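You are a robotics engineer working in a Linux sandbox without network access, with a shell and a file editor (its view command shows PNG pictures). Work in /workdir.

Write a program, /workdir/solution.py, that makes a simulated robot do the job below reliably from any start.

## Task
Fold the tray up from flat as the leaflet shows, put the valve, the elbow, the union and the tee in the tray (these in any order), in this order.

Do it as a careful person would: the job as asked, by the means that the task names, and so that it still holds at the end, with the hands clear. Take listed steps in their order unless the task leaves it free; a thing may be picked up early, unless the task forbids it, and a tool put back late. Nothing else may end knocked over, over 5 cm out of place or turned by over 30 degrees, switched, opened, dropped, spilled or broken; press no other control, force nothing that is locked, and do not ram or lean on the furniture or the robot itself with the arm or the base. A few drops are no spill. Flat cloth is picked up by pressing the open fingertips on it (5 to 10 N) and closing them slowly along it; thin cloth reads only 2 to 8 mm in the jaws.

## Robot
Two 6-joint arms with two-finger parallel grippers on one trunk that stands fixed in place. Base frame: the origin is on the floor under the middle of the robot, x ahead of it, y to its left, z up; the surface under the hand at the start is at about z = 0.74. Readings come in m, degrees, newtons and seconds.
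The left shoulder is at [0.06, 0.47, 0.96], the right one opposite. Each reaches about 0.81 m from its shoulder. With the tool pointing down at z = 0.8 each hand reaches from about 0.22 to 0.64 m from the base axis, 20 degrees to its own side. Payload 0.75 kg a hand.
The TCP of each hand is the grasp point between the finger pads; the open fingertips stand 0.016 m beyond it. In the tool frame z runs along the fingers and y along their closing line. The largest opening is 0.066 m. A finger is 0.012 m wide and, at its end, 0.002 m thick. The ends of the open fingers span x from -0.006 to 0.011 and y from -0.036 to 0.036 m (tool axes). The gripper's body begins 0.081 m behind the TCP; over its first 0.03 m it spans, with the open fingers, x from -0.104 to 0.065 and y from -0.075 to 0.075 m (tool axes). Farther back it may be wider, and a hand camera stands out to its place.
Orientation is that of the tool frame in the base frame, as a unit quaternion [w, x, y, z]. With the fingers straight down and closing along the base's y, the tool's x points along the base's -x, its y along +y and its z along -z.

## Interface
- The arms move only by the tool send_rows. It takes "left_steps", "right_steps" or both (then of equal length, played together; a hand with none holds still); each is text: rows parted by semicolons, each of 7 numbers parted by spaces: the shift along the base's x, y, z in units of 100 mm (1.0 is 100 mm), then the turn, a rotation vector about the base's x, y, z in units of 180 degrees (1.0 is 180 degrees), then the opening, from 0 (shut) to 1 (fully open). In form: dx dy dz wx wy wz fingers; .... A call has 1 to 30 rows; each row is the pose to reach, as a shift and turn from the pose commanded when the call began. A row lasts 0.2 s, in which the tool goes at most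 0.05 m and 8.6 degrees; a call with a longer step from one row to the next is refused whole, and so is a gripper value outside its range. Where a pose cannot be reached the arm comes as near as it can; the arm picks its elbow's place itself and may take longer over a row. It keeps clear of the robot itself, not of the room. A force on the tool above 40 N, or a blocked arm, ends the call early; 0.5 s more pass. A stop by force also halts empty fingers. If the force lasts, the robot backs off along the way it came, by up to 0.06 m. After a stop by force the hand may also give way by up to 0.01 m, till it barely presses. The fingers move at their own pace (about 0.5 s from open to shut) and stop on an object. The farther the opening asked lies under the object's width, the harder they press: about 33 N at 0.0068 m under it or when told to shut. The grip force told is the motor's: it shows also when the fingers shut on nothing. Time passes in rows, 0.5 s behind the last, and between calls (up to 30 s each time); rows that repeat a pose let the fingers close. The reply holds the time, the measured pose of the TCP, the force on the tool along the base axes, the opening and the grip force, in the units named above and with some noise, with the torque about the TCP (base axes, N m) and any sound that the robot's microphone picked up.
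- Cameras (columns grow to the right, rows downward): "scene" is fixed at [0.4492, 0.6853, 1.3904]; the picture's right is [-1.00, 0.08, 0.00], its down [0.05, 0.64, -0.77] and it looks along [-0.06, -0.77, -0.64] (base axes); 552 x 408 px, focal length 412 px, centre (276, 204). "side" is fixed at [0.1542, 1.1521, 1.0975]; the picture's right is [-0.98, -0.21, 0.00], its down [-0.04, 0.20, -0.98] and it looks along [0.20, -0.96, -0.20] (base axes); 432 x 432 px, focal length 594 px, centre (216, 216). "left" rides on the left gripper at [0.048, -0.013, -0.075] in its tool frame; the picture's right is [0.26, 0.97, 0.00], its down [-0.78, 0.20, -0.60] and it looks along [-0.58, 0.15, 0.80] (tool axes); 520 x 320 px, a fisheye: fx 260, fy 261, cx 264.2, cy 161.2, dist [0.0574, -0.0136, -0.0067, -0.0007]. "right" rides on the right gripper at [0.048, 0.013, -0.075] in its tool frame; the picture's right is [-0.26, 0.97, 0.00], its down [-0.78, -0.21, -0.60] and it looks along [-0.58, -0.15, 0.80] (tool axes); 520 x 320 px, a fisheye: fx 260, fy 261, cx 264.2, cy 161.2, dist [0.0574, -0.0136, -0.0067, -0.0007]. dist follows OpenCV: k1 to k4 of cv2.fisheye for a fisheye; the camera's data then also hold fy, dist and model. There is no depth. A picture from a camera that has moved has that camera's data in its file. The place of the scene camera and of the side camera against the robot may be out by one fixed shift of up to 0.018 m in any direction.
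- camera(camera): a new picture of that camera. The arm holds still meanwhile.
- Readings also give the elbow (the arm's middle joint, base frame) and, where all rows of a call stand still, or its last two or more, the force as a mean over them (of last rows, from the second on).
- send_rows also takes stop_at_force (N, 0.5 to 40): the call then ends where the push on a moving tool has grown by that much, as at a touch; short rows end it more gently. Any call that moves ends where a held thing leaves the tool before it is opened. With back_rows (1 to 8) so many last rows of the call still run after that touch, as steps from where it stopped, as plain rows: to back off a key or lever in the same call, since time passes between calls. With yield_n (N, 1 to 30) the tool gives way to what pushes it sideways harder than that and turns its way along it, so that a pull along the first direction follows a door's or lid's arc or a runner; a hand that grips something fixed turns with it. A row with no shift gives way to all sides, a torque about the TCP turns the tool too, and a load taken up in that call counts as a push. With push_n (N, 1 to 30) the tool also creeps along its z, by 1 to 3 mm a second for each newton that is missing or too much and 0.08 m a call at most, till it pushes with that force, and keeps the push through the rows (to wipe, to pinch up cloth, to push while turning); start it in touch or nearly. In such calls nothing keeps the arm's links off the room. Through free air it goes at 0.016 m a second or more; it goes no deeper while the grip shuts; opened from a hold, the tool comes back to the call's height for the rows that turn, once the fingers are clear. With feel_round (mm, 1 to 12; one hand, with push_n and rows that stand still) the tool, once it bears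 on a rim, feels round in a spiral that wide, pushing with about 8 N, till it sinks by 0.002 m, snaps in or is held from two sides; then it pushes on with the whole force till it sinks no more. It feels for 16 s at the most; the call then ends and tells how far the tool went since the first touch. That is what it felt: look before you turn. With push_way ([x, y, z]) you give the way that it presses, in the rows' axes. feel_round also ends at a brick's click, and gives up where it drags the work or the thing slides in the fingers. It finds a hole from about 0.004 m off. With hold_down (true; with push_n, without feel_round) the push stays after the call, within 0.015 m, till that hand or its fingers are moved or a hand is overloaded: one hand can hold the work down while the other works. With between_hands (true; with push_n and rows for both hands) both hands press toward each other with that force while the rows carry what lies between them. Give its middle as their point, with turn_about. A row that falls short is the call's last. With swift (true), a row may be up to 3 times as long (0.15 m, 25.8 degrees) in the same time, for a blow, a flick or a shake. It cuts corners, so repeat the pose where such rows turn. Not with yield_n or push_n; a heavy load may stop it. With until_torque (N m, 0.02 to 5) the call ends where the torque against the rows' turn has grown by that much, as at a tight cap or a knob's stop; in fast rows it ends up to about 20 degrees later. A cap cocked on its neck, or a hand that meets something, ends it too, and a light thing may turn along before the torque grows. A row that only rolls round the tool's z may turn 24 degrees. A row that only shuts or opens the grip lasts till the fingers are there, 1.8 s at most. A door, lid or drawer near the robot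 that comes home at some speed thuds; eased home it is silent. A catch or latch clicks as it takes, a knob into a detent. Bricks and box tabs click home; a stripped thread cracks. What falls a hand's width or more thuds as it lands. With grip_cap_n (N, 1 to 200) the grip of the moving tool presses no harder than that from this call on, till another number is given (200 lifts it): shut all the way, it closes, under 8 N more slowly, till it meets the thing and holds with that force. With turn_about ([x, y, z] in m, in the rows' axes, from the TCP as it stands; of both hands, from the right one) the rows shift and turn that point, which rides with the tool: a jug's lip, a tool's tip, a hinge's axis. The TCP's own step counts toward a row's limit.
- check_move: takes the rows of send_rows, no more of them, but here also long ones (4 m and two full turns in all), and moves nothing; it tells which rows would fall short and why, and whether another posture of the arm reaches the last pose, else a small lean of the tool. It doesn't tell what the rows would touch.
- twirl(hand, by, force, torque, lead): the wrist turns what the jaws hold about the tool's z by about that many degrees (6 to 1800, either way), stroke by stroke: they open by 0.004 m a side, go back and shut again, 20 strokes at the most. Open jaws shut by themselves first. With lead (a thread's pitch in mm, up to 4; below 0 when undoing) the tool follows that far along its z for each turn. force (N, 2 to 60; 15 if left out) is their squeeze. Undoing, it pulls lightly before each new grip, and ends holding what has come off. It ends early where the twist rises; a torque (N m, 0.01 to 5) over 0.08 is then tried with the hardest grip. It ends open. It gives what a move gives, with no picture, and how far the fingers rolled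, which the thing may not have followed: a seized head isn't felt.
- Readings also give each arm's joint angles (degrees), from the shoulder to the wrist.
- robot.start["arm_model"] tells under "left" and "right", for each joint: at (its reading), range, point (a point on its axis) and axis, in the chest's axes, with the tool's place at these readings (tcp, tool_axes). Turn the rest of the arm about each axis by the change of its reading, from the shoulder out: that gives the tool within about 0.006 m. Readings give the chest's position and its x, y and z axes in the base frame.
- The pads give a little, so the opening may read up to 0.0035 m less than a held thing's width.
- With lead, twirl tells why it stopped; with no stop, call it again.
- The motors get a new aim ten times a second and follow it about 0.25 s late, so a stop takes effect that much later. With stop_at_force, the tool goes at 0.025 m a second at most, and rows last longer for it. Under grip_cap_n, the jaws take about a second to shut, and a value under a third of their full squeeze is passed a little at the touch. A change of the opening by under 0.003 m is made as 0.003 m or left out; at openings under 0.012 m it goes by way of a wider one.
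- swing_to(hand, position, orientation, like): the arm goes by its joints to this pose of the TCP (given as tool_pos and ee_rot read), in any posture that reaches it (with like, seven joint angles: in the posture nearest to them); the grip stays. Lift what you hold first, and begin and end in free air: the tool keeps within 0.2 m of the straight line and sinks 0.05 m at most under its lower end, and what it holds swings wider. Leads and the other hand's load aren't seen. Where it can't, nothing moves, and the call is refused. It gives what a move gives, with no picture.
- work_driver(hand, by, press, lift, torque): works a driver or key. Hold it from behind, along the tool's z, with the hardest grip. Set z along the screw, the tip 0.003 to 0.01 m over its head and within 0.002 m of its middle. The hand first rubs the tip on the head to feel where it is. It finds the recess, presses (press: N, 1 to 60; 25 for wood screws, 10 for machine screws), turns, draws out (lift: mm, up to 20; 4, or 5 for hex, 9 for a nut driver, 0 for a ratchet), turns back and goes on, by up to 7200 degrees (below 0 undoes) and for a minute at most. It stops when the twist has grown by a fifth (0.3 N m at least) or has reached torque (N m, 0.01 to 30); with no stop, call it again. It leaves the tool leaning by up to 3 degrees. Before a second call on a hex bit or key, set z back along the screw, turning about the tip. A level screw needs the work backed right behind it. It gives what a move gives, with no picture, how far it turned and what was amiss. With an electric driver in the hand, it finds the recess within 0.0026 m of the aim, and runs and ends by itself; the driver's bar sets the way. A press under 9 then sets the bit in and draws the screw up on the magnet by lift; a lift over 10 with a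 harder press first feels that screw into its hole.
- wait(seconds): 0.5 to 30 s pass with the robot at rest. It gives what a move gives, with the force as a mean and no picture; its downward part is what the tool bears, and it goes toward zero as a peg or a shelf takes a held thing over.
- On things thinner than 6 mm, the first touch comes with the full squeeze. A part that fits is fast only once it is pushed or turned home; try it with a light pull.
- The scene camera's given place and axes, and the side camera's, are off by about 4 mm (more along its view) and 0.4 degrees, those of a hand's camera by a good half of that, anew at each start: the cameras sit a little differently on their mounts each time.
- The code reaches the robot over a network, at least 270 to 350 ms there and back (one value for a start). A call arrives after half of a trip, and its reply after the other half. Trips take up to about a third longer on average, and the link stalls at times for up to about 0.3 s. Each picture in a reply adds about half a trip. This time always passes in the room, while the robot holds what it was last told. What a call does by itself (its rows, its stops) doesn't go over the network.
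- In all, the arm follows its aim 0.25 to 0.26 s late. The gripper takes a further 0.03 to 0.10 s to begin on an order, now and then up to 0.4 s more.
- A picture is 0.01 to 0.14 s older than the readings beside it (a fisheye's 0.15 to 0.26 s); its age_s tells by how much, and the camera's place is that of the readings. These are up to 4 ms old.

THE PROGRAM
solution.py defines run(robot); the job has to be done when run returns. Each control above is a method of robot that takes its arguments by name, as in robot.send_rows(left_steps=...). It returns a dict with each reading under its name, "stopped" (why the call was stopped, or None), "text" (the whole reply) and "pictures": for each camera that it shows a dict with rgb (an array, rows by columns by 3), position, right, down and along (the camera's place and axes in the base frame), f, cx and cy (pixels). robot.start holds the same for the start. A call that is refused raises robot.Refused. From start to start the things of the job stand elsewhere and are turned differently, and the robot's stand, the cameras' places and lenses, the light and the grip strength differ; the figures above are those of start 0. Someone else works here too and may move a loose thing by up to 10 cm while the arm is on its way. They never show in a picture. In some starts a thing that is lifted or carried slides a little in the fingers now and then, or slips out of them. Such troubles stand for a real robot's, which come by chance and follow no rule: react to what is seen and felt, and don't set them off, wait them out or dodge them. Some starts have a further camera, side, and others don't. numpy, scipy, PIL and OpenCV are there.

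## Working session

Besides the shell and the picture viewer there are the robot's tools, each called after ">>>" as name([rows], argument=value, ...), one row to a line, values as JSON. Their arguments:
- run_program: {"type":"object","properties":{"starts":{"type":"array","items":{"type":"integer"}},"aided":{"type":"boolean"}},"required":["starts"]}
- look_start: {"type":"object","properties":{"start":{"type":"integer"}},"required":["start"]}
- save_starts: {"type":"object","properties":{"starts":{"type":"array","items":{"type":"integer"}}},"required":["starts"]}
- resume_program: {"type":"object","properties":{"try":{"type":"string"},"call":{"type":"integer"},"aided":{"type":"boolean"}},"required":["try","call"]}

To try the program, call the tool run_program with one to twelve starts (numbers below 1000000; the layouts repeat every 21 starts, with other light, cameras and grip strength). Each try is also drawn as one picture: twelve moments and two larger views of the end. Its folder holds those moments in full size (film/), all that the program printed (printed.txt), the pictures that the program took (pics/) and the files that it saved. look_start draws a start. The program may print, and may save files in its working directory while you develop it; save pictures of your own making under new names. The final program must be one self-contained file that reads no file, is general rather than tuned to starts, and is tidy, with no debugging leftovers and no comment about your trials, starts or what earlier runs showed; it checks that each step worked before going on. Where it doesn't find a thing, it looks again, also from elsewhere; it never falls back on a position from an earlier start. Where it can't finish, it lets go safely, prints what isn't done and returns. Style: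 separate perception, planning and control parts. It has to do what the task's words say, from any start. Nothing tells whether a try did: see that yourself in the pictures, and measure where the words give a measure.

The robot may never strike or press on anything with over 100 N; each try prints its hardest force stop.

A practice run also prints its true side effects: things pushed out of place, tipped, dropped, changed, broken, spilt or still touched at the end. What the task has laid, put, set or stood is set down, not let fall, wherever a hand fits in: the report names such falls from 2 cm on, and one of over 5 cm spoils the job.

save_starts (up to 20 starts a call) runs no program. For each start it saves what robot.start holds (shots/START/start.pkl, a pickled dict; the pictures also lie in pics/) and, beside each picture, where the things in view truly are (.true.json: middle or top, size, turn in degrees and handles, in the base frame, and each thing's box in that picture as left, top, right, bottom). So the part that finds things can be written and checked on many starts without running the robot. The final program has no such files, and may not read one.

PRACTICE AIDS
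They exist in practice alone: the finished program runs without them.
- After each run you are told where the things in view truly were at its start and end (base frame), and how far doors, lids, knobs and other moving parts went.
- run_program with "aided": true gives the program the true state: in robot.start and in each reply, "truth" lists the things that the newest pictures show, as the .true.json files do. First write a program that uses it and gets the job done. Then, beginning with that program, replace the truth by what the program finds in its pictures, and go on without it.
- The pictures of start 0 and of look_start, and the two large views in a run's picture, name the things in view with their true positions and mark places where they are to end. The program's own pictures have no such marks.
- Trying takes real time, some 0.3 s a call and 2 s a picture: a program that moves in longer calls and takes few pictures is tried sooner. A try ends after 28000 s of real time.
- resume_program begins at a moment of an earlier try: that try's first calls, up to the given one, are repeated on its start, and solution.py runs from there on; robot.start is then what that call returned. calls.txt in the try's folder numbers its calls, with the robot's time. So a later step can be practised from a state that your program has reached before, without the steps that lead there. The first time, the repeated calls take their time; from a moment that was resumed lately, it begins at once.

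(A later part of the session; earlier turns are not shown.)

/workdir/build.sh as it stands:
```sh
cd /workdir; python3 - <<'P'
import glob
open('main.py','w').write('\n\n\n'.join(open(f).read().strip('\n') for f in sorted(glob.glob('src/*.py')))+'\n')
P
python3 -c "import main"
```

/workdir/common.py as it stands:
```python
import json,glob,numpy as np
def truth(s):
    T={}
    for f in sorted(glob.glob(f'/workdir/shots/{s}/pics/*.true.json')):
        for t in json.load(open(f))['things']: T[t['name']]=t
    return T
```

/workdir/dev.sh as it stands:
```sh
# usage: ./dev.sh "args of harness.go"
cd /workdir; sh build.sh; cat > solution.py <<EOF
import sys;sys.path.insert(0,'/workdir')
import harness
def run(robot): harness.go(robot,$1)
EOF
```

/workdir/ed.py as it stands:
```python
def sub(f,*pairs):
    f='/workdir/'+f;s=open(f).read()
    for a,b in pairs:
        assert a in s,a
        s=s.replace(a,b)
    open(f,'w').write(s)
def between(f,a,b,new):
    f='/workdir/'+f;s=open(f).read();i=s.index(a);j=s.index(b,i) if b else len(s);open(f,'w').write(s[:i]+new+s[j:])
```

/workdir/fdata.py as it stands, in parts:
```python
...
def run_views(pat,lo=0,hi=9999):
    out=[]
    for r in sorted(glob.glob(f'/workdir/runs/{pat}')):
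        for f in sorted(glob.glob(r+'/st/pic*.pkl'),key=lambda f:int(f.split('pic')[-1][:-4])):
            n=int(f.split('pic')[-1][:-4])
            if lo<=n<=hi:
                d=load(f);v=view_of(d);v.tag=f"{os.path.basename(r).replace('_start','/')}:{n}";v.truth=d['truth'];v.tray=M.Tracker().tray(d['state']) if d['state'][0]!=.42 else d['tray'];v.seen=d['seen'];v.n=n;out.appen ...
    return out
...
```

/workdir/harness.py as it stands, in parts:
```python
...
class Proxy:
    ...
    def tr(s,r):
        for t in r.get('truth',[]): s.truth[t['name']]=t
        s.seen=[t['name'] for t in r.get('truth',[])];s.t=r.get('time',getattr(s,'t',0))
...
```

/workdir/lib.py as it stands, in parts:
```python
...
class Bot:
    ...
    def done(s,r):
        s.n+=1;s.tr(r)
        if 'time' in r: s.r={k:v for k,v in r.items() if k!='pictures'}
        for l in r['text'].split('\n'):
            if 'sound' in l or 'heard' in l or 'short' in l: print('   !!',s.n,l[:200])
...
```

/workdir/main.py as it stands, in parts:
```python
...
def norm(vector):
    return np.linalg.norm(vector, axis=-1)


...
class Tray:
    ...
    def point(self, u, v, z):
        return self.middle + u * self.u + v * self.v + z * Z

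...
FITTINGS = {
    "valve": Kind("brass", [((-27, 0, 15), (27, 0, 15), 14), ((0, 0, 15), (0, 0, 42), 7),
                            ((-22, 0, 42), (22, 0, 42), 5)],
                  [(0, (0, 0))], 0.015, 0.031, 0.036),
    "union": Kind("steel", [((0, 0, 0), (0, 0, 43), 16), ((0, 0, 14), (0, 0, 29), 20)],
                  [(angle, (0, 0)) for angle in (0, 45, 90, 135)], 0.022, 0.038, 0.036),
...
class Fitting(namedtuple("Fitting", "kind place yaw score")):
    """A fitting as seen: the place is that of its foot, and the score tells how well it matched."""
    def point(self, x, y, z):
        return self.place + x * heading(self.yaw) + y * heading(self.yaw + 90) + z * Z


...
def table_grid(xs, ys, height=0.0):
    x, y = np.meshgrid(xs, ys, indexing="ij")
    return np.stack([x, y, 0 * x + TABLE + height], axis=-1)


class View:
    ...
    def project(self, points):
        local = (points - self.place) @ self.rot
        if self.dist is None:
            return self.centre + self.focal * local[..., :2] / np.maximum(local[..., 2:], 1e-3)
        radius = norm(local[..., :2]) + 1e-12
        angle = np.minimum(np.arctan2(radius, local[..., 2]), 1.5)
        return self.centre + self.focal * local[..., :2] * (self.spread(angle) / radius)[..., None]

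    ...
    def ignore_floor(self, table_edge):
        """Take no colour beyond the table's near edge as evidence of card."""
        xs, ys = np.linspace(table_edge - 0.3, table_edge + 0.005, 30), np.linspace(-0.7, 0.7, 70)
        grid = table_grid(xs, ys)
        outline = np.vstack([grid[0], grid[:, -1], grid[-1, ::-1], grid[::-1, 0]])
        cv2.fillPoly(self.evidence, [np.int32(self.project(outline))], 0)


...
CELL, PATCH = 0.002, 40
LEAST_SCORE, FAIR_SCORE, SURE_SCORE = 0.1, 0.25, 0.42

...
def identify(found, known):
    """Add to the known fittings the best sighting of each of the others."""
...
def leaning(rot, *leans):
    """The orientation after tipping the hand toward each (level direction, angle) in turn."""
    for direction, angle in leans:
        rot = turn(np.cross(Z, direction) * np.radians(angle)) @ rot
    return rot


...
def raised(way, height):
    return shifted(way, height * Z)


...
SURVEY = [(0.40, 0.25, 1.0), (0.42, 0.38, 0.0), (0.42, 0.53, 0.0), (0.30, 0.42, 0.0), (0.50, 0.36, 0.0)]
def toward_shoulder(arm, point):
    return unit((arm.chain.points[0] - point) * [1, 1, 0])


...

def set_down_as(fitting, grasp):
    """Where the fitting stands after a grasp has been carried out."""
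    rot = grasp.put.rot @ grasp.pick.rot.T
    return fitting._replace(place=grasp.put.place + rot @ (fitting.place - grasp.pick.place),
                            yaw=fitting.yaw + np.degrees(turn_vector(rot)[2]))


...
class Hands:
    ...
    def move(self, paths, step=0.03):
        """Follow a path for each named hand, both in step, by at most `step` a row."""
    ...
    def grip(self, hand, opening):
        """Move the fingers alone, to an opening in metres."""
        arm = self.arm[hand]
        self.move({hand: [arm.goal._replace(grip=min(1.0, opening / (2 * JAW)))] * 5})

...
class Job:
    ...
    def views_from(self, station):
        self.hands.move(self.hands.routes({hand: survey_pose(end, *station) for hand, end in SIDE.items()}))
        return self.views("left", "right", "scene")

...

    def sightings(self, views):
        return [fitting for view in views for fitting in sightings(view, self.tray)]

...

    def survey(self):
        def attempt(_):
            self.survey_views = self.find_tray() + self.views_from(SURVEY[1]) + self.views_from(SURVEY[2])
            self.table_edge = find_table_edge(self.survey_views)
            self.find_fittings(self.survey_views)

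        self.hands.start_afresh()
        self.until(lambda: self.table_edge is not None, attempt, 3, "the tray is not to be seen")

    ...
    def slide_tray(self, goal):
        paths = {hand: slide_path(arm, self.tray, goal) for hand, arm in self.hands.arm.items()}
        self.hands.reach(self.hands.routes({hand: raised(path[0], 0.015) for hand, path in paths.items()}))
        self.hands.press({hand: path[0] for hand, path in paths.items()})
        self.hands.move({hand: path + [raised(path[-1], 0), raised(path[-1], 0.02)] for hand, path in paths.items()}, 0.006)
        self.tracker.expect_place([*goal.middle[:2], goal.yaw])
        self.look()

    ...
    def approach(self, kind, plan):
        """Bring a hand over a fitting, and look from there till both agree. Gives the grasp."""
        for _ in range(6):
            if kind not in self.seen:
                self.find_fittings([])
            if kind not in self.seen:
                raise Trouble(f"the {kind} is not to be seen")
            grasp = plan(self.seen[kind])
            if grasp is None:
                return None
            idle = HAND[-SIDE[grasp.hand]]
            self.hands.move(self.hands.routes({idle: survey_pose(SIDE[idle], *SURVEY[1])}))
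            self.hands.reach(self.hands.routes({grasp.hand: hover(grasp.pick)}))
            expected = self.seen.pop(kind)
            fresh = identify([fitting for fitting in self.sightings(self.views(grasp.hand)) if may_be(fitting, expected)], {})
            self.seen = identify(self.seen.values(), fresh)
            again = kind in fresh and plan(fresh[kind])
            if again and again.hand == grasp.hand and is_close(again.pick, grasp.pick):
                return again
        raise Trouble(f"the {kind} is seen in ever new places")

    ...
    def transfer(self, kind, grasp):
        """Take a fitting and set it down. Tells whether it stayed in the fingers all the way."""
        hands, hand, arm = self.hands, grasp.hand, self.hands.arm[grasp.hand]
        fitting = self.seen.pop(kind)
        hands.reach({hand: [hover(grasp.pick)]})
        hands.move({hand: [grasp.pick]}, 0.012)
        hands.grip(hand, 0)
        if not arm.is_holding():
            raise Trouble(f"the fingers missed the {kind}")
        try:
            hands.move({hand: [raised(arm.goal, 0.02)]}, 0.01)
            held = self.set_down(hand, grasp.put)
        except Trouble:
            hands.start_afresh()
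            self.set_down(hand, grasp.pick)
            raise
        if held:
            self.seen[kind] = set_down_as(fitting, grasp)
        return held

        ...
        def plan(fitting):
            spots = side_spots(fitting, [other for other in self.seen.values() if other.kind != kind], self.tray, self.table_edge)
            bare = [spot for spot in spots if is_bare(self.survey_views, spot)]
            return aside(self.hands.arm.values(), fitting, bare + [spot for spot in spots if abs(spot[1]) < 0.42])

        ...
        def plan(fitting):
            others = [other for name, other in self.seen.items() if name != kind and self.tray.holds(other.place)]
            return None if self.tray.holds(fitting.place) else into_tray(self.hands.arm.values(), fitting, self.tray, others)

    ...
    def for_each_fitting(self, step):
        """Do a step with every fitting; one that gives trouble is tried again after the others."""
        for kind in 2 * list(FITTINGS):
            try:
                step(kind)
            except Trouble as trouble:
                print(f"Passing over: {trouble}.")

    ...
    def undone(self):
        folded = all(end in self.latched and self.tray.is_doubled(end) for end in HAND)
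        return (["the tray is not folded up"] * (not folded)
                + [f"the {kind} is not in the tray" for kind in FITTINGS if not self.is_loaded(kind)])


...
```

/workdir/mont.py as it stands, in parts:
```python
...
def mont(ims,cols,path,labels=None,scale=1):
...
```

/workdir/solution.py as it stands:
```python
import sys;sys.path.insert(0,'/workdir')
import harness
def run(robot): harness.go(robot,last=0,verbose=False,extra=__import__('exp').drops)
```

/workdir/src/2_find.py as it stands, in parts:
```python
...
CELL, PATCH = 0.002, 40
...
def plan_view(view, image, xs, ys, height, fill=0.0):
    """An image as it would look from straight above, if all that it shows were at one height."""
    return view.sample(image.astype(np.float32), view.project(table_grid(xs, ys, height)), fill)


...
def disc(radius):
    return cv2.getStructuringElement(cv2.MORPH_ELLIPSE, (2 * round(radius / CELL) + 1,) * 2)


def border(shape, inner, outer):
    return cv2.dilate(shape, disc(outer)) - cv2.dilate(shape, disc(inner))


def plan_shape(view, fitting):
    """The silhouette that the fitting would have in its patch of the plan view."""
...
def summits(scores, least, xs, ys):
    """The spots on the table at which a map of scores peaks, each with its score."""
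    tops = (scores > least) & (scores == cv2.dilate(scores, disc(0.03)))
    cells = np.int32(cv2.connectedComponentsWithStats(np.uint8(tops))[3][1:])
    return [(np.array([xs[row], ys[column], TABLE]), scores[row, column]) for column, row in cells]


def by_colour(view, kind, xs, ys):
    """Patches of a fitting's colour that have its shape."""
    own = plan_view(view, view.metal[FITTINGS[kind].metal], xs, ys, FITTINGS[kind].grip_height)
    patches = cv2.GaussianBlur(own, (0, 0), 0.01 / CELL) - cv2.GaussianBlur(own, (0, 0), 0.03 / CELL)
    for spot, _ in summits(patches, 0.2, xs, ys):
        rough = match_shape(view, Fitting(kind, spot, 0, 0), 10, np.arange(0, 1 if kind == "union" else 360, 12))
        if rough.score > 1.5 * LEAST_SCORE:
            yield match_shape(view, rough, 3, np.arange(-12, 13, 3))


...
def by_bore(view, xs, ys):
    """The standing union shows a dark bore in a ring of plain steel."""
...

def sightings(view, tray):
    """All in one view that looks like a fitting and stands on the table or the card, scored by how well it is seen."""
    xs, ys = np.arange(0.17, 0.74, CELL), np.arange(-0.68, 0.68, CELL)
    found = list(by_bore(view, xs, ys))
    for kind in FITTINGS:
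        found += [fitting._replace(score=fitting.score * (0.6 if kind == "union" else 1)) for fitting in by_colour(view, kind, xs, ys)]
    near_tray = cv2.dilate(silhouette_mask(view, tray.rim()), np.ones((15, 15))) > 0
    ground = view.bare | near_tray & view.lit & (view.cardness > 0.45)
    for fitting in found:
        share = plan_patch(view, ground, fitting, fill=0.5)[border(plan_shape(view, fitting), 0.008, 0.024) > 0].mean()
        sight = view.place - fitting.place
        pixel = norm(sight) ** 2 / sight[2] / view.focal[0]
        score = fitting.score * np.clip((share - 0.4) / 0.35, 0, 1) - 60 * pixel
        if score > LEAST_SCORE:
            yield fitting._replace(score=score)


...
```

>>> run_program(starts=[89,96,100,103], aided=true)

```text
start 89: the program ran to its end; ended at 200 s after 116 calls; force stops 0; side effects: van valve was dropped, not set down; valve was let fall 9 cm into its place; union was let fall 5 cm into its place; picture: runs/068_start89/film.png
truly, at the start (base frame, m): tray middle [0.438, 0.024, 0.741], turned -111.0 degrees; valve middle [0.306, 0.411, 0.763], turned -74.0 degrees; tray inside top [0.441, 0.023, 0.743], turned -111.0 degrees; elbow middle [0.582, -0.112, 0.752], turned 0.0 degrees; union middle [0.409, 0.475, 0.761], turned -121.0 degrees; tee middle [0.377, -0.267, 0.752], turned 93.0 degrees; tray right front ear middle [0.296, -0.069, 0.741], turned to 0.0 degrees (shut 90.0, open 0.0); tray right outer wall middle [0.389, -0.104, 0.741], turned to 0.0 degrees (shut 90.0, open 0.0); tray right wall top middle [0.377, -0.135, 0.741], turned to 0.0 degrees (shut 90.0, open 0.0); tray right inner wall middle [0.366, -0.164, 0.741], turned to 0.0 degrees (shut 90.0, open 0.0);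 tray front wall middle [0.343, 0.06, 0.741], turned to 0.0 degrees (shut 90.0, open 0.0); tray right back ear middle [0.482, -0.139, 0.741], turned to 0.0 degrees (shut 90.0, open 0.0); tray back wall middle [0.532, -0.011, 0.741], turned to 0.0 degrees (shut 90.0, open 0.0); tray left front ear middle [0.393, 0.188, 0.741], turned to 0.0 degrees (shut 90.0, open 0.0); tray left inner wall middle [0.509, 0.213, 0.741], turned to 0.0 degrees (shut 90.0, open 0.0); tray left wall top middle [0.498, 0.183, 0.741], turned to 0.0 degrees (shut 90.0, open 0.0)
truly, at the end (base frame, m): tray middle [0.438, 0.024, 0.741], turned -111.0 degrees; valve middle [0.446, 0.442, 0.752], turned -2.0 degrees; tray inside top [0.441, 0.023, 0.743], turned -111.0 degrees; elbow middle [0.582, -0.112, 0.752], turned 0.0 degrees; union middle [0.446, 0.371, 0.761], turned -146.0 degrees; tee middle [0.377, -0.267, 0.752], turned 93.0 degrees; tray left inner wall middle [0.509, 0.213, 0.741], turned to 0.0 degrees (shut 90.0, open 0.0); tray left front ear middle [0.393, 0.188, 0.741], turned to 0.0 degrees (shut 90.0, open 0.0); tray left wall top middle [0.498, 0.183, 0.741], turned to 0.0 degrees (shut 90.0, open 0.0); tray left outer wall middle [0.486, 0.153, 0.741], turned to 0.0 degrees (shut 90.0, open 0.0); tray left back ear middle [0.579, 0.117, 0.741], turned to 0.0 degrees (shut 90.0, open 0.0); tray front wall middle [0.343, 0.06, 0.741], turned to 0.0 degrees (shut 90.0, open 0.0); tray right inner wall middle [0.366, -0.164, 0.741], turned to 0.0 degrees (shut 90.0, open 0.0); tray right wall top middle [0.377, -0.135, 0.741], turned to 0.0 degrees (shut 90.0, open 0.0); tray right back ear middle [0.482, -0.139, 0.741], turned to 0.0 degrees (shut 90.0, open 0.0);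 tray right outer wall middle [0.389, -0.104, 0.741], turned to 0.0 degrees (shut 90.0, open 0.0)
truly, parts that move: tray right front ear turns from 90 (shut) to 0 (open) degrees: 0 at the start, 0 to 0 on the way, 0 at the end; tray right outer wall turns from 90 (shut) to 0 (open) degrees: 0 at the start, 0 to 0 on the way, 0 at the end; tray right wall top turns from 90 (shut) to 0 (open) degrees: 0 at the start, 0 to 0 on the way, 0 at the end; tray right inner wall turns from 90 (shut) to 0 (open) degrees: 0 at the start, 0 to 0 on the way, 0 at the end; tray front wall turns from 90 (shut) to 0 (open) degrees: 0 at the start, 0 to 0 on the way, 0 at the end; tray right back ear turns from 90 (shut) to 0 (open) degrees: 0 at the start, 0 to 0 on the way, 0 at the end; tray back wall turns from 90 (shut) to 0 (open) degrees: 0 at the start, 0 to 0 on the way, 0 at the end; tray left front ear turns from 90 (shut) to 0 (open) degrees: 0 at the start, 0 to 0 on the way, 0 at the end

start 96: the program ran to its end; ended at 230 s after 124 calls; force stops 0; side effects: van valve was dropped, not set down; van union was dropped, not set down; valve was let fall 7 cm into its place; union was let fall 5 cm into its place; picture: runs/068_start96/film.png
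truly, at the start (base frame, m): tray middle [0.451, 0.011, 0.741], turned 113.0 degrees; valve middle [0.437, 0.367, 0.763], turned 60.0 degrees; tray inside top [0.448, 0.01, 0.743], turned 113.0 degrees; elbow middle [0.578, -0.265, 0.752], turned 64.0 degrees; union middle [0.548, 0.408, 0.761], turned 60.0 degrees; tee middle [0.445, -0.263, 0.752], turned 79.0 degrees; tray right inner wall middle [0.373, 0.197, 0.741], turned to 0.0 degrees (shut 90.0, open 0.0); tray right wall top middle [0.385, 0.168, 0.741], turned to 0.0 degrees (shut 90.0, open 0.0); tray right outer wall middle [0.398, 0.138, 0.741], turned to 0.0 degrees (shut 90.0, open 0.0); tray right back ear middle [0.306, 0.099, 0.741], turned to 0.0 degrees (shut 90.0, open 0.0); tray right front ear middle [0.489, 0.176, 0.741], turned to 0.0 degrees (shut 90.0, open 0.0); tray back wall middle [0.359, -0.028, 0.741], turned to 0.0 degrees (shut 90.0, open 0.0); tray left back ear middle [0.414, -0.154, 0.741], turned to 0.0 degrees (shut 90.0, open 0.0); tray left outer wall middle [0.505, -0.115, 0.741], turned to 0.0 degrees (shut 90.0, open 0.0); tray front wall middle [0.544, 0.051, 0.741], turned to 0.0 degrees (shut 90.0, open 0.0); tray left wall top middle [0.518, -0.145, 0.741], turned to 0.0 degrees (shut 90.0, open 0.0)
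truly, at the end (base frame, m): tray middle [0.451, 0.011, 0.741], turned 113.0 degrees; valve middle [0.463, 0.439, 0.752], turned 11.0 degrees; tray inside top [0.447, 0.009, 0.743], turned 113.0 degrees; elbow middle [0.578, -0.265, 0.752], turned 64.0 degrees; union middle [0.421, 0.029, 0.764], turned -132.0 degrees; tee middle [0.445, -0.263, 0.752], turned 79.0 degrees; tray back wall middle [0.358, -0.028, 0.742], turned to 0.0 degrees (shut 90.0, open 0.0); tray right outer wall middle [0.397, 0.137, 0.742], turned to 0.0 degrees (shut 90.0, open 0.0); tray front wall middle [0.544, 0.05, 0.742], turned to 0.0 degrees (shut 90.0, open 0.0); tray right back ear middle [0.306, 0.098, 0.742], turned to 0.0 degrees (shut 90.0, open 0.0); tray right wall top middle [0.385, 0.167, 0.742], turned to -0.0 degrees (shut 90.0, open 0.0); tray right front ear middle [0.489, 0.176, 0.742], turned to 0.0 degrees (shut 90.0, open 0.0); tray left outer wall middle [0.505, -0.116, 0.742], turned to 0.1 degrees (shut 90.0, open 0.0); tray right inner wall middle [0.372, 0.197, 0.742], turned to -0.0 degrees (shut 90.0, open 0.0); tray left back ear middle [0.413, -0.154, 0.742], turned to 0.0 degrees (shut 90.0, open 0.0); tray left wall top middle [0.518, -0.145, 0.742], turned to -0.0 degrees (shut 90.0, open 0.0)
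truly, parts that move: tray right inner wall turns from 90 (shut) to 0 (open) degrees: 0 at the start, 0 to 0 on the way, -0 at the end; tray right wall top turns from 90 (shut) to 0 (open) degrees: 0 at the start, 0 to 0 on the way, -0 at the end; tray right outer wall turns from 90 (shut) to 0 (open) degrees: 0 at the start, 0 to 0 on the way, 0 at the end; tray right back ear turns from 90 (shut) to 0 (open) degrees: 0 at the start, 0 to 0 on the way, 0 at the end; tray right front ear turns from 90 (shut) to 0 (open) degrees: 0 at the start, 0 to 0 on the way, 0 at the end; tray back wall turns from 90 (shut) to 0 (open) degrees: 0 at the start, 0 to 0 on the way, 0 at the end; tray left back ear turns from 90 (shut) to 0 (open) degrees: 0 at the start, 0 to 0 on the way, 0 at the end; tray left outer wall turns from 90 (shut) to 0 (open) degrees: 0 at the start, 0 to 0.1 on the way, 0.1 at the end

start 100: the program ran to its end; ended at 207 s after 119 calls; force stops 0; side effects: van valve was dropped, not set down; van union was dropped, not set down; valve was let fall 8 cm into its place; union was let fall 5 cm into its place; picture: runs/068_start100/film.png
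truly, at the start (base frame, m): tray middle [0.483, 0.057, 0.741], turned 99.0 degrees; valve middle [0.587, 0.277, 0.763], turned -88.0 degrees; tray inside top [0.479, 0.057, 0.743], turned 99.0 degrees; elbow middle [0.39, -0.263, 0.752], turned 51.0 degrees; union middle [0.457, 0.322, 0.761], turned 34.0 degrees; tee middle [0.521, -0.244, 0.752], turned 56.0 degrees; tray left back ear middle [0.406, -0.094, 0.741], turned to 0.0 degrees (shut 90.0, open 0.0); tray right back ear middle [0.364, 0.177, 0.741], turned to 0.0 degrees (shut 90.0, open 0.0); tray back wall middle [0.383, 0.042, 0.741], turned to 0.0 degrees (shut 90.0, open 0.0); tray right outer wall middle [0.462, 0.193, 0.741], turned to 0.0 degrees (shut 90.0, open 0.0); tray right wall top middle [0.457, 0.225, 0.741], turned to 0.0 degrees (shut 90.0, open 0.0); tray right inner wall middle [0.452, 0.256, 0.741], turned to 0.0 degrees (shut 90.0, open 0.0); tray left wall top middle [0.509, -0.111, 0.741], turned to 0.0 degrees (shut 90.0, open 0.0); tray left outer wall middle [0.504, -0.079, 0.741], turned to 0.0 degrees (shut 90.0, open 0.0); tray left inner wall middle [0.514, -0.142, 0.741], turned to 0.0 degrees (shut 90.0, open 0.0); tray right front ear middle [0.56, 0.208, 0.741], turned to 0.0 degrees (shut 90.0, open 0.0)
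truly, at the end (base frame, m): tray middle [0.483, 0.057, 0.741], turned 99.0 degrees; valve middle [0.436, 0.431, 0.752], turned 93.0 degrees; tray inside top [0.479, 0.056, 0.743], turned 99.0 degrees; elbow middle [0.39, -0.263, 0.752], turned 51.0 degrees; union middle [0.496, 0.082, 0.764], turned -60.0 degrees; tee middle [0.521, -0.244, 0.752], turned 56.0 degrees; tray front wall middle [0.583, 0.072, 0.742], turned to 0.0 degrees (shut 90.0, open 0.0); tray right outer wall middle [0.462, 0.193, 0.742], turned to 0.0 degrees (shut 90.0, open 0.0); tray back wall middle [0.384, 0.041, 0.742], turned to 0.0 degrees (shut 90.0, open 0.0); tray right front ear middle [0.56, 0.208, 0.742], turned to 0.0 degrees (shut 90.0, open 0.0); tray right wall top middle [0.457, 0.225, 0.742], turned to -0.0 degrees (shut 90.0, open 0.0); tray left outer wall middle [0.504, -0.079, 0.742], turned to 0.0 degrees (shut 90.0, open 0.0); tray right back ear middle [0.364, 0.177, 0.742], turned to 0.0 degrees (shut 90.0, open 0.0); tray left front ear middle [0.602, -0.063, 0.742], turned to 0.0 degrees (shut 90.0, open 0.0); tray right inner wall middle [0.452, 0.256, 0.742], turned to -0.0 degrees (shut 90.0, open 0.0); tray left wall top middle [0.509, -0.111, 0.742], turned to -0.0 degrees (shut 90.0, open 0.0)
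truly, parts that move: tray left back ear turns from 90 (shut) to 0 (open) degrees: 0 at the start, 0 to 0 on the way, 0 at the end; tray right back ear turns from 90 (shut) to 0 (open) degrees: 0 at the start, 0 to 0 on the way, 0 at the end; tray back wall turns from 90 (shut) to 0 (open) degrees: 0 at the start, 0 to 0 on the way, 0 at the end; tray right outer wall turns from 90 (shut) to 0 (open) degrees: 0 at the start, 0 to 0 on the way, 0 at the end; tray right wall top turns from 90 (shut) to 0 (open) degrees: 0 at the start, 0 to 0 on the way, -0 at the end; tray right inner wall turns from 90 (shut) to 0 (open) degrees: 0 at the start, 0 to 0 on the way, -0 at the end; tray left wall top turns from 90 (shut) to 0 (open) degrees: 0 at the start, 0 to 0 on the way, -0 at the end; tray left outer wall turns from 90 (shut) to 0 (open) degrees: 0 at the start, 0 to 0 on the way, 0 at the end

start 103: the program ran to its end; ended at 196 s after 114 calls; force stops 0; side effects: van valve was dropped, not set down; valve was let fall 7 cm into its place; union was let fall 5 cm into its place; picture: runs/068_start103/film.png
truly, at the start (base frame, m): tray middle [0.323, -0.021, 0.741], turned -74.0 degrees; valve middle [0.391, 0.271, 0.763], turned -125.0 degrees; tray inside top [0.326, -0.02, 0.743], turned -74.0 degrees; elbow middle [0.377, -0.303, 0.752], turned -112.0 degrees; union middle [0.312, 0.264, 0.761], turned 11.0 degrees; tee middle [0.289, -0.319, 0.752], turned 22.0 degrees; tray left back ear middle [0.381, 0.138, 0.741], turned to 0.0 degrees (shut 90.0, open 0.0); tray left outer wall middle [0.285, 0.111, 0.741], turned to 0.0 degrees (shut 90.0, open 0.0); tray left wall top middle [0.276, 0.142, 0.741], turned to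 0.0 degrees (shut 90.0, open 0.0); tray left inner wall middle [0.267, 0.173, 0.741], turned to 0.0 degrees (shut 90.0, open 0.0); tray right outer wall middle [0.36, -0.154, 0.741], turned to 0.0 degrees (shut 90.0, open 0.0); tray right front ear middle [0.265, -0.18, 0.741], turned to 0.0 degrees (shut 90.0, open 0.0); tray right wall top middle [0.369, -0.185, 0.741], turned to 0.0 degrees (shut 90.0, open 0.0); tray back wall middle [0.419, 0.006, 0.741], turned to 0.0 degrees (shut 90.0, open 0.0); tray right inner wall middle [0.378, -0.215, 0.741], turned to 0.0 degrees (shut 90.0, open 0.0); tray left front ear middle [0.19, 0.083, 0.741], turned to 0.0 degrees (shut 90.0, open 0.0)
truly, at the end (base frame, m): tray middle [0.323, -0.021, 0.741], turned -74.0 degrees; valve middle [0.389, 0.535, 0.752], turned -71.0 degrees; tray inside top [0.326, -0.02, 0.743], turned -74.0 degrees; elbow middle [0.377, -0.303, 0.752], turned -112.0 degrees; union middle [0.301, 0.022, 0.764], turned -144.0 degrees; tee middle [0.289, -0.319, 0.752], turned 22.0 degrees; tray left outer wall middle [0.285, 0.111, 0.742], turned to 0.0 degrees (shut 90.0, open 0.0); tray front wall middle [0.226, -0.049, 0.742], turned to 0.0 degrees (shut 90.0, open 0.0); tray left wall top middle [0.276, 0.142, 0.742], turned to -0.0 degrees (shut 90.0, open 0.0); tray left front ear middle [0.19, 0.083, 0.742], turned to 0.0 degrees (shut 90.0, open 0.0); tray back wall middle [0.419, 0.006, 0.742], turned to 0.0 degrees (shut 90.0, open 0.0); tray left back ear middle [0.381, 0.138, 0.742], turned to 0.0 degrees (shut 90.0, open 0.0); tray left inner wall middle [0.267, 0.173, 0.742], turned to -0.0 degrees (shut 90.0, open 0.0); tray right outer wall middle [0.36, -0.154, 0.742], turned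 to 0.0 degrees (shut 90.0, open 0.0); tray right front ear middle [0.265, -0.18, 0.742], turned to 0.0 degrees (shut 90.0, open 0.0); tray right back ear middle [0.456, -0.126, 0.742], turned to 0.0 degrees (shut 90.0, open 0.0)
truly, parts that move: tray left back ear turns from 90 (shut) to 0 (open) degrees: 0 at the start, 0 to 0 on the way, 0 at the end; tray left outer wall turns from 90 (shut) to 0 (open) degrees: 0 at the start, 0 to 0 on the way, 0 at the end; tray left wall top turns from 90 (shut) to 0 (open) degrees: 0 at the start, 0 to 0 on the way, -0 at the end; tray left inner wall turns from 90 (shut) to 0 (open) degrees: 0 at the start, 0 to 0 on the way, -0 at the end; tray right outer wall turns from 90 (shut) to 0 (open) degrees: 0 at the start, 0 to 0 on the way, 0 at the end; tray right front ear turns from 90 (shut) to 0 (open) degrees: 0 at the start, 0 to 0 on the way, 0 at the end; tray right wall top turns from 90 (shut) to 0 (open) degrees: 0 at the start, 0 to 0 on the way, 0 at the end; tray back wall turns from 90 (shut) to 0 (open) degrees: 0 at the start, 0 to 0 on the way, 0 at the end
```

```bash
cd /workdir; for r in runs/068*; do echo $r; grep -E '^>>|^    [uv]|Setback|CRASH' $r/log.txt | tr -s ' ' | tr '\n' ';' | cut -c1-600; echo; done
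```

```text
runs/068_start100
>> union tilt 0 held 0; union [0.517, 0.331, 0.761] 0;>> valve tilt 0 held 30;Setback a move ended early (out of reach);>> union tilt 1 held 41;Setback a move ended early (out of reach);>> valve tilt 88 held 10; valve [0.4, 0.427, 0.758] 60;>> union tilt 86 held 41; union [0.497, 0.076, 0.764] 90;>> valve tilt 62 held 42; valve [0.436, 0.431, 0.752] 109;>> union tilt 90 held 46;

runs/068_start103
>> union tilt 0 held 41; union [0.413, 0.317, 0.761] 90;Setback the left hand cannot reach [0.41 0.31 0.87];>> union tilt 90 held 41; union [0.421, 0.357, 0.761] 90;>> valve tilt 24 held 27;Setback a move ended early (out of reach);>> union tilt 90 held 41; union [0.3, 0.03, 0.764] 90;>> valve tilt 90 held 26; valve [0.389, 0.535, 0.752] 109;>> union tilt 90 held 46;

runs/068_start89
>> union tilt 0 held 41; union [0.451, 0.416, 0.761] 90;>> valve tilt 0 held 30; valve [0.487, 0.462, 0.763] 0;>> union tilt 91 held 51; union [0.457, 0.362, 0.761] 90;>> valve tilt 1 held 29;Setback a move ended early (out of reach);>> union tilt 71 held 39; union [0.447, 0.371, 0.761] 90;>> valve tilt 108 held 46; valve [0.446, 0.442, 0.752] 109;>> union tilt 90 held 51;

runs/068_start96
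>> union tilt 0 held 41; union [0.367, 0.371, 0.761] 90;>> valve tilt 2 held 28; valve [0.478, 0.481, 0.763] 0;>> union tilt 90 held 41; union [0.393, 0.345, 0.761] 90;>> valve tilt 2 held 29; valve [0.443, 0.491, 0.763] 0;>> union tilt 91 held 41; union [0.418, 0.025, 0.764] 90;>> valve tilt 0 held 29; valve [0.463, 0.439, 0.752] 109;>> union tilt 90 held 41;
```

```bash
cd /workdir
cat > lying.py <<'E'
import sys
from fdata import *;from mont import mont
def data():
    V=run_views('068*',15)+run_views('067_start104',29,52)
    for v in V:v.ignore_floor(0.2)
    return V
def vis(v,k):
    t=v.truth[k];c=np.array(t['centre']);p=v.project(c)
    return k in v.seen and t['tilt']>45 and 12<p[0]<v.rgb.shape[1]-12 and 12<p[1]<v.rgb.shape[0]-12 and v.light[int(p[1])-4:int(p[1])+5,int(p[0])-4:int(p[0])+5].mean()>v.dark
if __name__=='__main__':
    V=data();ims=[];lab=[]
    for v in V:
        if vis(v,'union') and (v.name!='scene' or v.n%3==0):
            c=np.array(v.truth['union']['centre']);a=np.arange(-0.05,0.05,0.001);px=v.project(M.table_grid(c[0]+a,c[1]+a,0.021)).astype(np.float32)
            m=np.uint8(np.dstack([v.metal['steel']]*3))*255
            ims.append(np.vstack([cv2.remap(i,px[...,0],px[...,1],cv2.INTER_LINEAR) for i in(v.rgb,m)]));lab.append('')
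    print(len(ims));mont(ims[:48],12,'/workdir/v/a.png',lab)
E
python3 lying.py
```

```text
60
```

View /workdir/v/a.png

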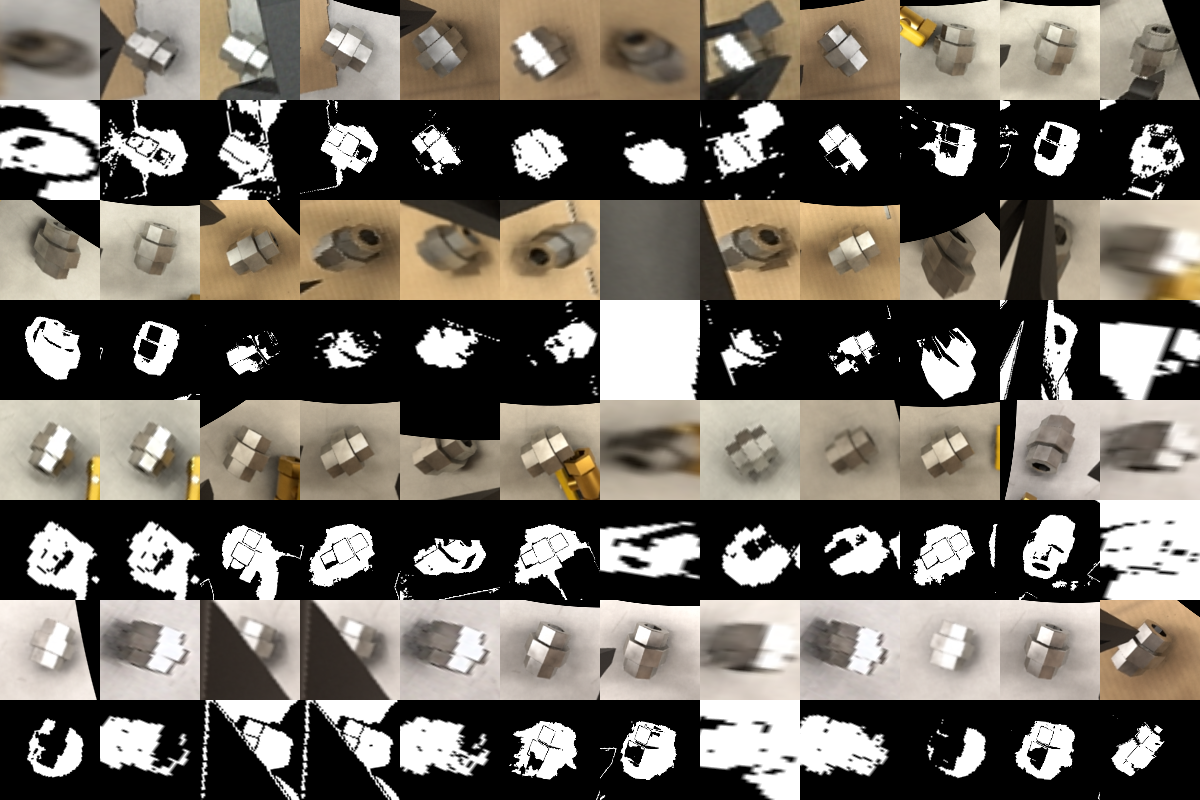

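```bash
cd /workdir; python3 - <<'E'
from ed import *
sub('src/2_find.py',('''def sightings(view, tray):''','''def by_facets(view, xs, ys):
    """Standing or lying, the union is a round grey patch that is crossed by sharp edges."""
    level = cv2.GaussianBlur(np.log(view.light), (0, 0), 0.8)
    steep = np.hypot(*np.gradient(level)) > 0.025
    plain = cv2.erode(np.uint8((view.cardness < 0.8) & (view.light > 0.7 * view.dark)), np.ones((5, 5))) > 0
    steel = cv2.morphologyEx(np.uint8(view.metal["steel"]), cv2.MORPH_OPEN, np.ones((3, 3)))
    edges, patch = (plan_view(view, mask, xs, ys, FITTINGS["union"].grip_height) for mask in (steep & plain, steel))
    both = sum(cv2.morphologyEx(mask, cv2.MORPH_CLOSE, disc(0.007)) for mask in (edges, patch)) / 2
    for spot, _ in summits(cv2.GaussianBlur(both, (0, 0), 0.012 / CELL) - cv2.GaussianBlur(both, (0, 0), 0.03 / CELL), 0.22, xs, ys):
        union = Fitting("union", spot, 0, 0)
        shape, cells = plan_shape(view, union), np.round((spot[:2] - [xs[0], ys[0]]) / CELL).astype(int)
        cover = np.pad(both, PATCH)[cells[0]:, cells[1]:][:len(shape), :len(shape)]
        yield union._replace(score=0.7 * (cover[shape > 0].mean() - 1.5 * cover[border(shape, 0.01, 0.022) > 0].mean()))


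def sightings(view, tray):'''),
('''    found = list(by_bore(view, xs, ys))
    for kind in FITTINGS:
        found += [fitting._replace(score=fitting.score * (0.6 if kind == "union" else 1)) for fitting in by_colour(view, kind, xs, ys)]
''','''    found = [*by_bore(view, xs, ys), *by_facets(view, xs, ys)]
    for kind in ("valve", "elbow", "tee"):
        found += by_colour(view, kind, xs, ys)
'''),('np.arange(0, 1 if kind == "union" else 360, 12)','np.arange(0, 360, 12)'))
E
sh build.sh; cat > ut.py <<'E'
import sys,pickle,os
from lying import *
from multiprocessing import Pool
def one(v):
    M.by_colour=lambda *a:[]
    bore=M.by_bore;out=[]
    t=v.truth['union'];c=np.array(t['centre']);p=v.project(c)
    ok='union' in v.seen and 12<p[0]<v.rgb.shape[1]-12 and 12<p[1]<v.rgb.shape[0]-12 and v.light[int(p[1])-4:int(p[1])+5,int(p[0])-4:int(p[0])+5].mean()>v.dark
    M.by_bore=lambda *a:[];F=list(M.sightings(v,v.tray));M.by_bore=bore
    fac=M.by_facets;M.by_facets=lambda *a:[];B=list(M.sightings(v,v.tray));M.by_facets=fac
    e=lambda L:[(round(float(M.norm(f.place[:2]-c[:2]))*1e3),round(float(f.score),2),np.round(f.place[:2]*1e3).tolist()) for f in L]
    return v.tag,v.name,ok,t['tilt']>45,M.norm(v.place-c),e(F),e(B)
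if __name__=='__main__':
    V=data()+[v for p in('066*','067_start10[0-3]') for v in run_views(p,0,40)+run_views(p,340,500)[::3]]
    R=Pool(2).map(one,V);print(len(R))
    for lying in(True,False):
      for name,sel in(('hover',lambda r:r[4]<0.19),('mid',lambda r:0.19<=r[4]<0.45),('far',lambda r:r[4]>=0.45)):
        S=[r for r in R if r[2] and r[3]==lying and sel(r)]
        best=[max([f for f in r[5] if f[0]<30],key=lambda f:f[1],default=(99,0)) for r in S]
        print('lying' if lying else 'stand',name,len(S),' '.join('%d/%.0f'%(b[0],b[1]*100) if b[1] else '-' for b in best[:34]))
    fp=sorted([(f[1],r[0],f[2]) for r in R for f in r[5] if f[0]>=30],reverse=True);print('facets FP',len(fp),fp[:8])
    fp=sorted([(f[1],r[0],f[0],r[3]) for r in R for f in r[6] if f[0]>=15],reverse=True);print('bore FP',len(fp),fp[:8])
E
time python3 ut.py
```

```text
321
lying hover 22 4/62 12/34 6/42 3/59 6/65 4/61 7/65 4/38 3/40 7/41 5/56 4/59 7/54 5/56 4/60 3/62 3/62 3/62 3/64 13/43 9/51 9/49
lying mid 14 10/46 12/39 6/32 - 6/46 13/36 22/19 22/19 17/39 9/28 23/25 - - 23/26
lying far 56 - 6/45 16/20 8/23 8/21 11/20 14/22 - - 11/32 10/32 6/44 - 25/13 14/10 - 14/11 - - 22/12 - 1/17 1/12 1/15 3/11 19/20 6/17 - 14/29 15/28 9/37 7/36 - -
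stand hover 7 17/35 3/64 17/36 15/43 6/54 6/61 10/49
stand mid 37 - 22/26 20/39 3/37 12/14 12/38 18/41 4/37 22/39 9/30 17/36 6/27 6/25 6/11 - - 4/12 6/12 - 3/13 2/15 - - - 19/32 17/48 22/27 23/25 11/21 7/27 13/21 13/16 - -
stand far 54 11/36 - 24/44 22/42 24/43 24/43 - 7/35 15/38 15/37 24/22 20/25 16/24 17/24 - 13/30 - 20/32 - 15/39 - 24/21 4/15 - - 22/44 26/45 - 27/14 - - - - -
facets FP 202 [(0.43, '068/100:25', [460.0, 332.0]), (0.3, '067/100:4', [480.0, 292.0]), (0.28, '067/101:6', [336.0, 410.0]), (0.28, '067/101:10', [346.0, 410.0]), (0.27, '066/93:10', [708.0, -172.0]), (0.26, '066/89:6', [716.0, 130.0]), (0.25, '067/101:17', [682.0, -172.0]), (0.25, '067/100:14', [410.0, 318.0])]
bore FP 35 [(0.92, '066/97:4', 16, False), (0.91, '067/103:4', 17, False), (0.75, '068/89:59', 26, True), (0.69, '067/103:5', 39, False), (0.68, '067/103:30', 138, False), (0.68, '066/93:5', 82, False), (0.64, '068/103:30', 136, False), (0.64, '068/100:25', 37, False)]
real	0m35.497s
user	0m50.376s
sys	0m12.152s
```

```bash
cd /workdir; python3 - <<'E'
from lying import *
V=data();ims=[];lab=[]
for v in V:
    t=v.truth['valve'];c=np.array(t['centre'])
    if vis(v,'valve') and M.norm(v.place-c)<0.5:
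        F=[f for f in M.sightings(v,v.tray) if f.kind=='valve' and M.norm(f.place[:2]-c[:2])<0.04]
        a=np.arange(-0.06,0.06,0.001);px=v.project(M.table_grid(c[0]+a,c[1]+a,0.015)).astype(np.float32);im=cv2.remap(v.rgb,px[...,0],px[...,1],cv2.INTER_LINEAR)
        for f in F:
            for s in(1,-1):
                p,q=[np.int32((f.point(x,s*0.033,0)[:2]-c[:2])[::-1]*1e3+60) for x in(-0.006,0.006)];cv2.line(im,tuple(map(int,p)),tuple(map(int,q)),(255,0,0),2)
        ims.append(im);lab.append('%.0f %s'%(M.norm(v.place-c)*100,'%.2f'%F[0].score if F else '-'))
    u=np.array(v.truth['union']['centre'])
    if vis(v,'union') and (M.norm(v.place-u)<0.19 or v.tag.endswith('104:50')):
        F=[f for f in M.sightings(v,v.tray) if f.kind=='union' and M.norm(f.place[:2]-u[:2])<0.14];f=max(F,key=lambda f:f.score,default=None)
        print(f and '%.0f/%.2f'%(M.norm(f.place[:2]-u[:2])*1e3,f.score),end=' ')
print(len(ims));mont(ims[:24],8,'/workdir/v/a.png',lab)
E
```

```text
4/0.62 12/0.34 6/0.42 3/0.59 6/0.65 4/0.61 7/0.65 4/0.38 3/0.40 7/0.41 5/0.56 4/0.59 7/0.54 5/0.56 4/0.60 3/0.62 3/0.62 3/0.62 3/0.64 13/0.43 9/0.51 9/0.49 18
```

View /workdir/v/a.png

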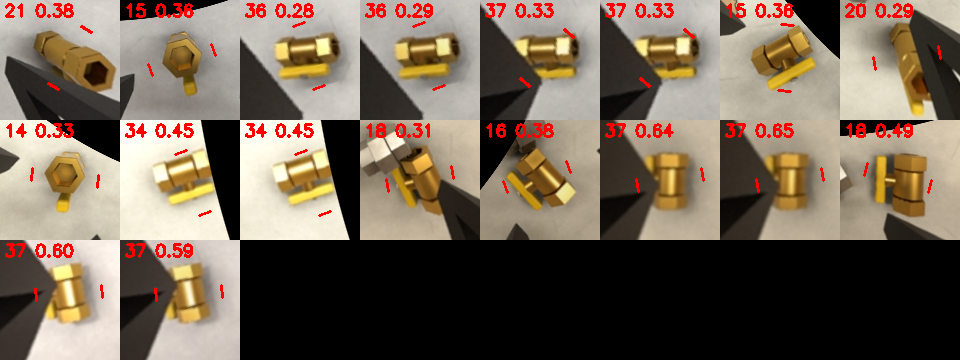

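```bash
cd /workdir; python3 - <<'E'
from ed import *
between('src/5_job.py','    def sightings(self, views):','    def survey(self):','''    def sightings(self, views, refuted=()):
        return [fitting for view in views for fitting in sightings(view, self.tray)
                if not any(other.kind == fitting.kind and norm(other.place - fitting.place) < 0.03 for other in refuted)]

    def find_fittings(self, views, refuted=()):
        """Find the fittings whose place is not known, in these views or else from one station after another."""
        found = self.sightings(views, refuted)
        for station in SURVEY:
            best = identify(found, self.seen)
            if all(kind in self.seen or kind in best and best[kind].score > SURE_SCORE for kind in FITTINGS):
                break
            found += self.sightings(self.views_from(station), refuted)
        self.seen = identify(found, self.seen)

''')
sub('src/5_job.py',
('''        for _ in range(6):
            if kind not in self.seen:
                self.find_fittings([])
''','''        refuted = []
        for _ in range(6):
            if kind not in self.seen:
                self.find_fittings([], refuted)
'''),
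('''            again = kind in fresh and plan(fresh[kind])
''','''            if kind not in fresh:
                refuted.append(expected)
                continue
            again = plan(fresh[kind])
'''),
('''        """Take a fitting and set it down. Tells whether it stayed in the fingers all the way."""''',
 '''        """Take a fitting and set it down. If it slips out, it will be looked for where it was taken."""'''),
("        fitting = self.seen.pop(kind)\n        hands.reach","        hands.reach"),
("set_down_as(fitting, grasp)\n        return held\n","set_down_as(self.seen[kind], grasp)\n"))
sub('src/2_find.py',("0.1, 0.25, 0.42","0.1, 0.22, 0.42"))
E
cat > exp.py <<'E'
import numpy as np,main as M
from main import *
def slips(job,P):
    "load, letting each fitting fall once at the top of its first lift"
    sd=M.Job.set_down;done=set();tr=M.Job.transfer
    def transfer(self,kind,grasp):self.kind=kind;return tr(self,kind,grasp)
    def set_down(self,hand,way):
        if self.kind not in done:
            done.add(self.kind);arm=self.hands.arm[hand];up=raised(arm.goal,0.075)
            self.hands.move({hand:[up._replace(rot=leaning(up.rot,(toward_shoulder(arm,up.place),20)))]});self.hands.grip(hand,0.066);self.hands.grip(hand,0);print('>> dropped',self.kind)
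        return sd(self,hand,way)
    M.Job.set_down,M.Job.transfer=set_down,transfer
    job.for_each_fitting(job.load);print('UNDONE',job.undone())
E
sh dev.sh "resume='066_start96',first=11,last=10,verbose=False,extra=__import__('exp').slips"; grep '== step 11' runs/066_start96/log.txt runs/067_start103/log.txt runs/067_start101/log.txt
```

```text
runs/066_start96/log.txt:== step 11 at call 290 t=802.8
runs/067_start103/log.txt:== step 11 at call 354 t=901.5
runs/067_start101/log.txt:== step 11 at call 286 t=787.7
```

```bash
cd /workdir && cat solution.py && wc -l src/*.py main.py && cat dev.sh && ls runs 2>/dev/null | tail -5; ls
```

```text
import sys;sys.path.insert(0,'/workdir')
import harness
def run(robot): harness.go(robot,resume='066_start96',first=11,last=10,verbose=False,extra=__import__('exp').slips)
   237 src/0_base.py
   306 src/1_see.py
   161 src/2_find.py
   408 src/3_plan.py
   245 src/4_control.py
   349 src/5_job.py
  1710 main.py
  3416 total
# usage: ./dev.sh "args of harness.go"
cd /workdir; sh build.sh; cat > solution.py <<EOF
import sys;sys.path.insert(0,'/workdir')
import harness
def run(robot): harness.go(robot,$1)
EOF
067_start99
068_start100
068_start103
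068_start89
068_start96
__pycache__
brief.py
build.sh
clear.py
common.py
dev.sh
earst.py
ed.py
exp.py
farmap.py
fdata.py
fitshow.py
fittest.py
fshow.py
ft.py
fv.py
harness.py
ikstudy.py
jerr.py
jfit.py
jfit2.py
jfit3.py
last.sh
lib.py
lying.py
main.py
mont.py
ops.py
ov.py
pics
plantest.py
reach.py
runs
shots
show.py
solution.py
src
src_v1
srch.py
start0
sum.py
sum.sh
t1.py
ut.py
v
vis.py
```

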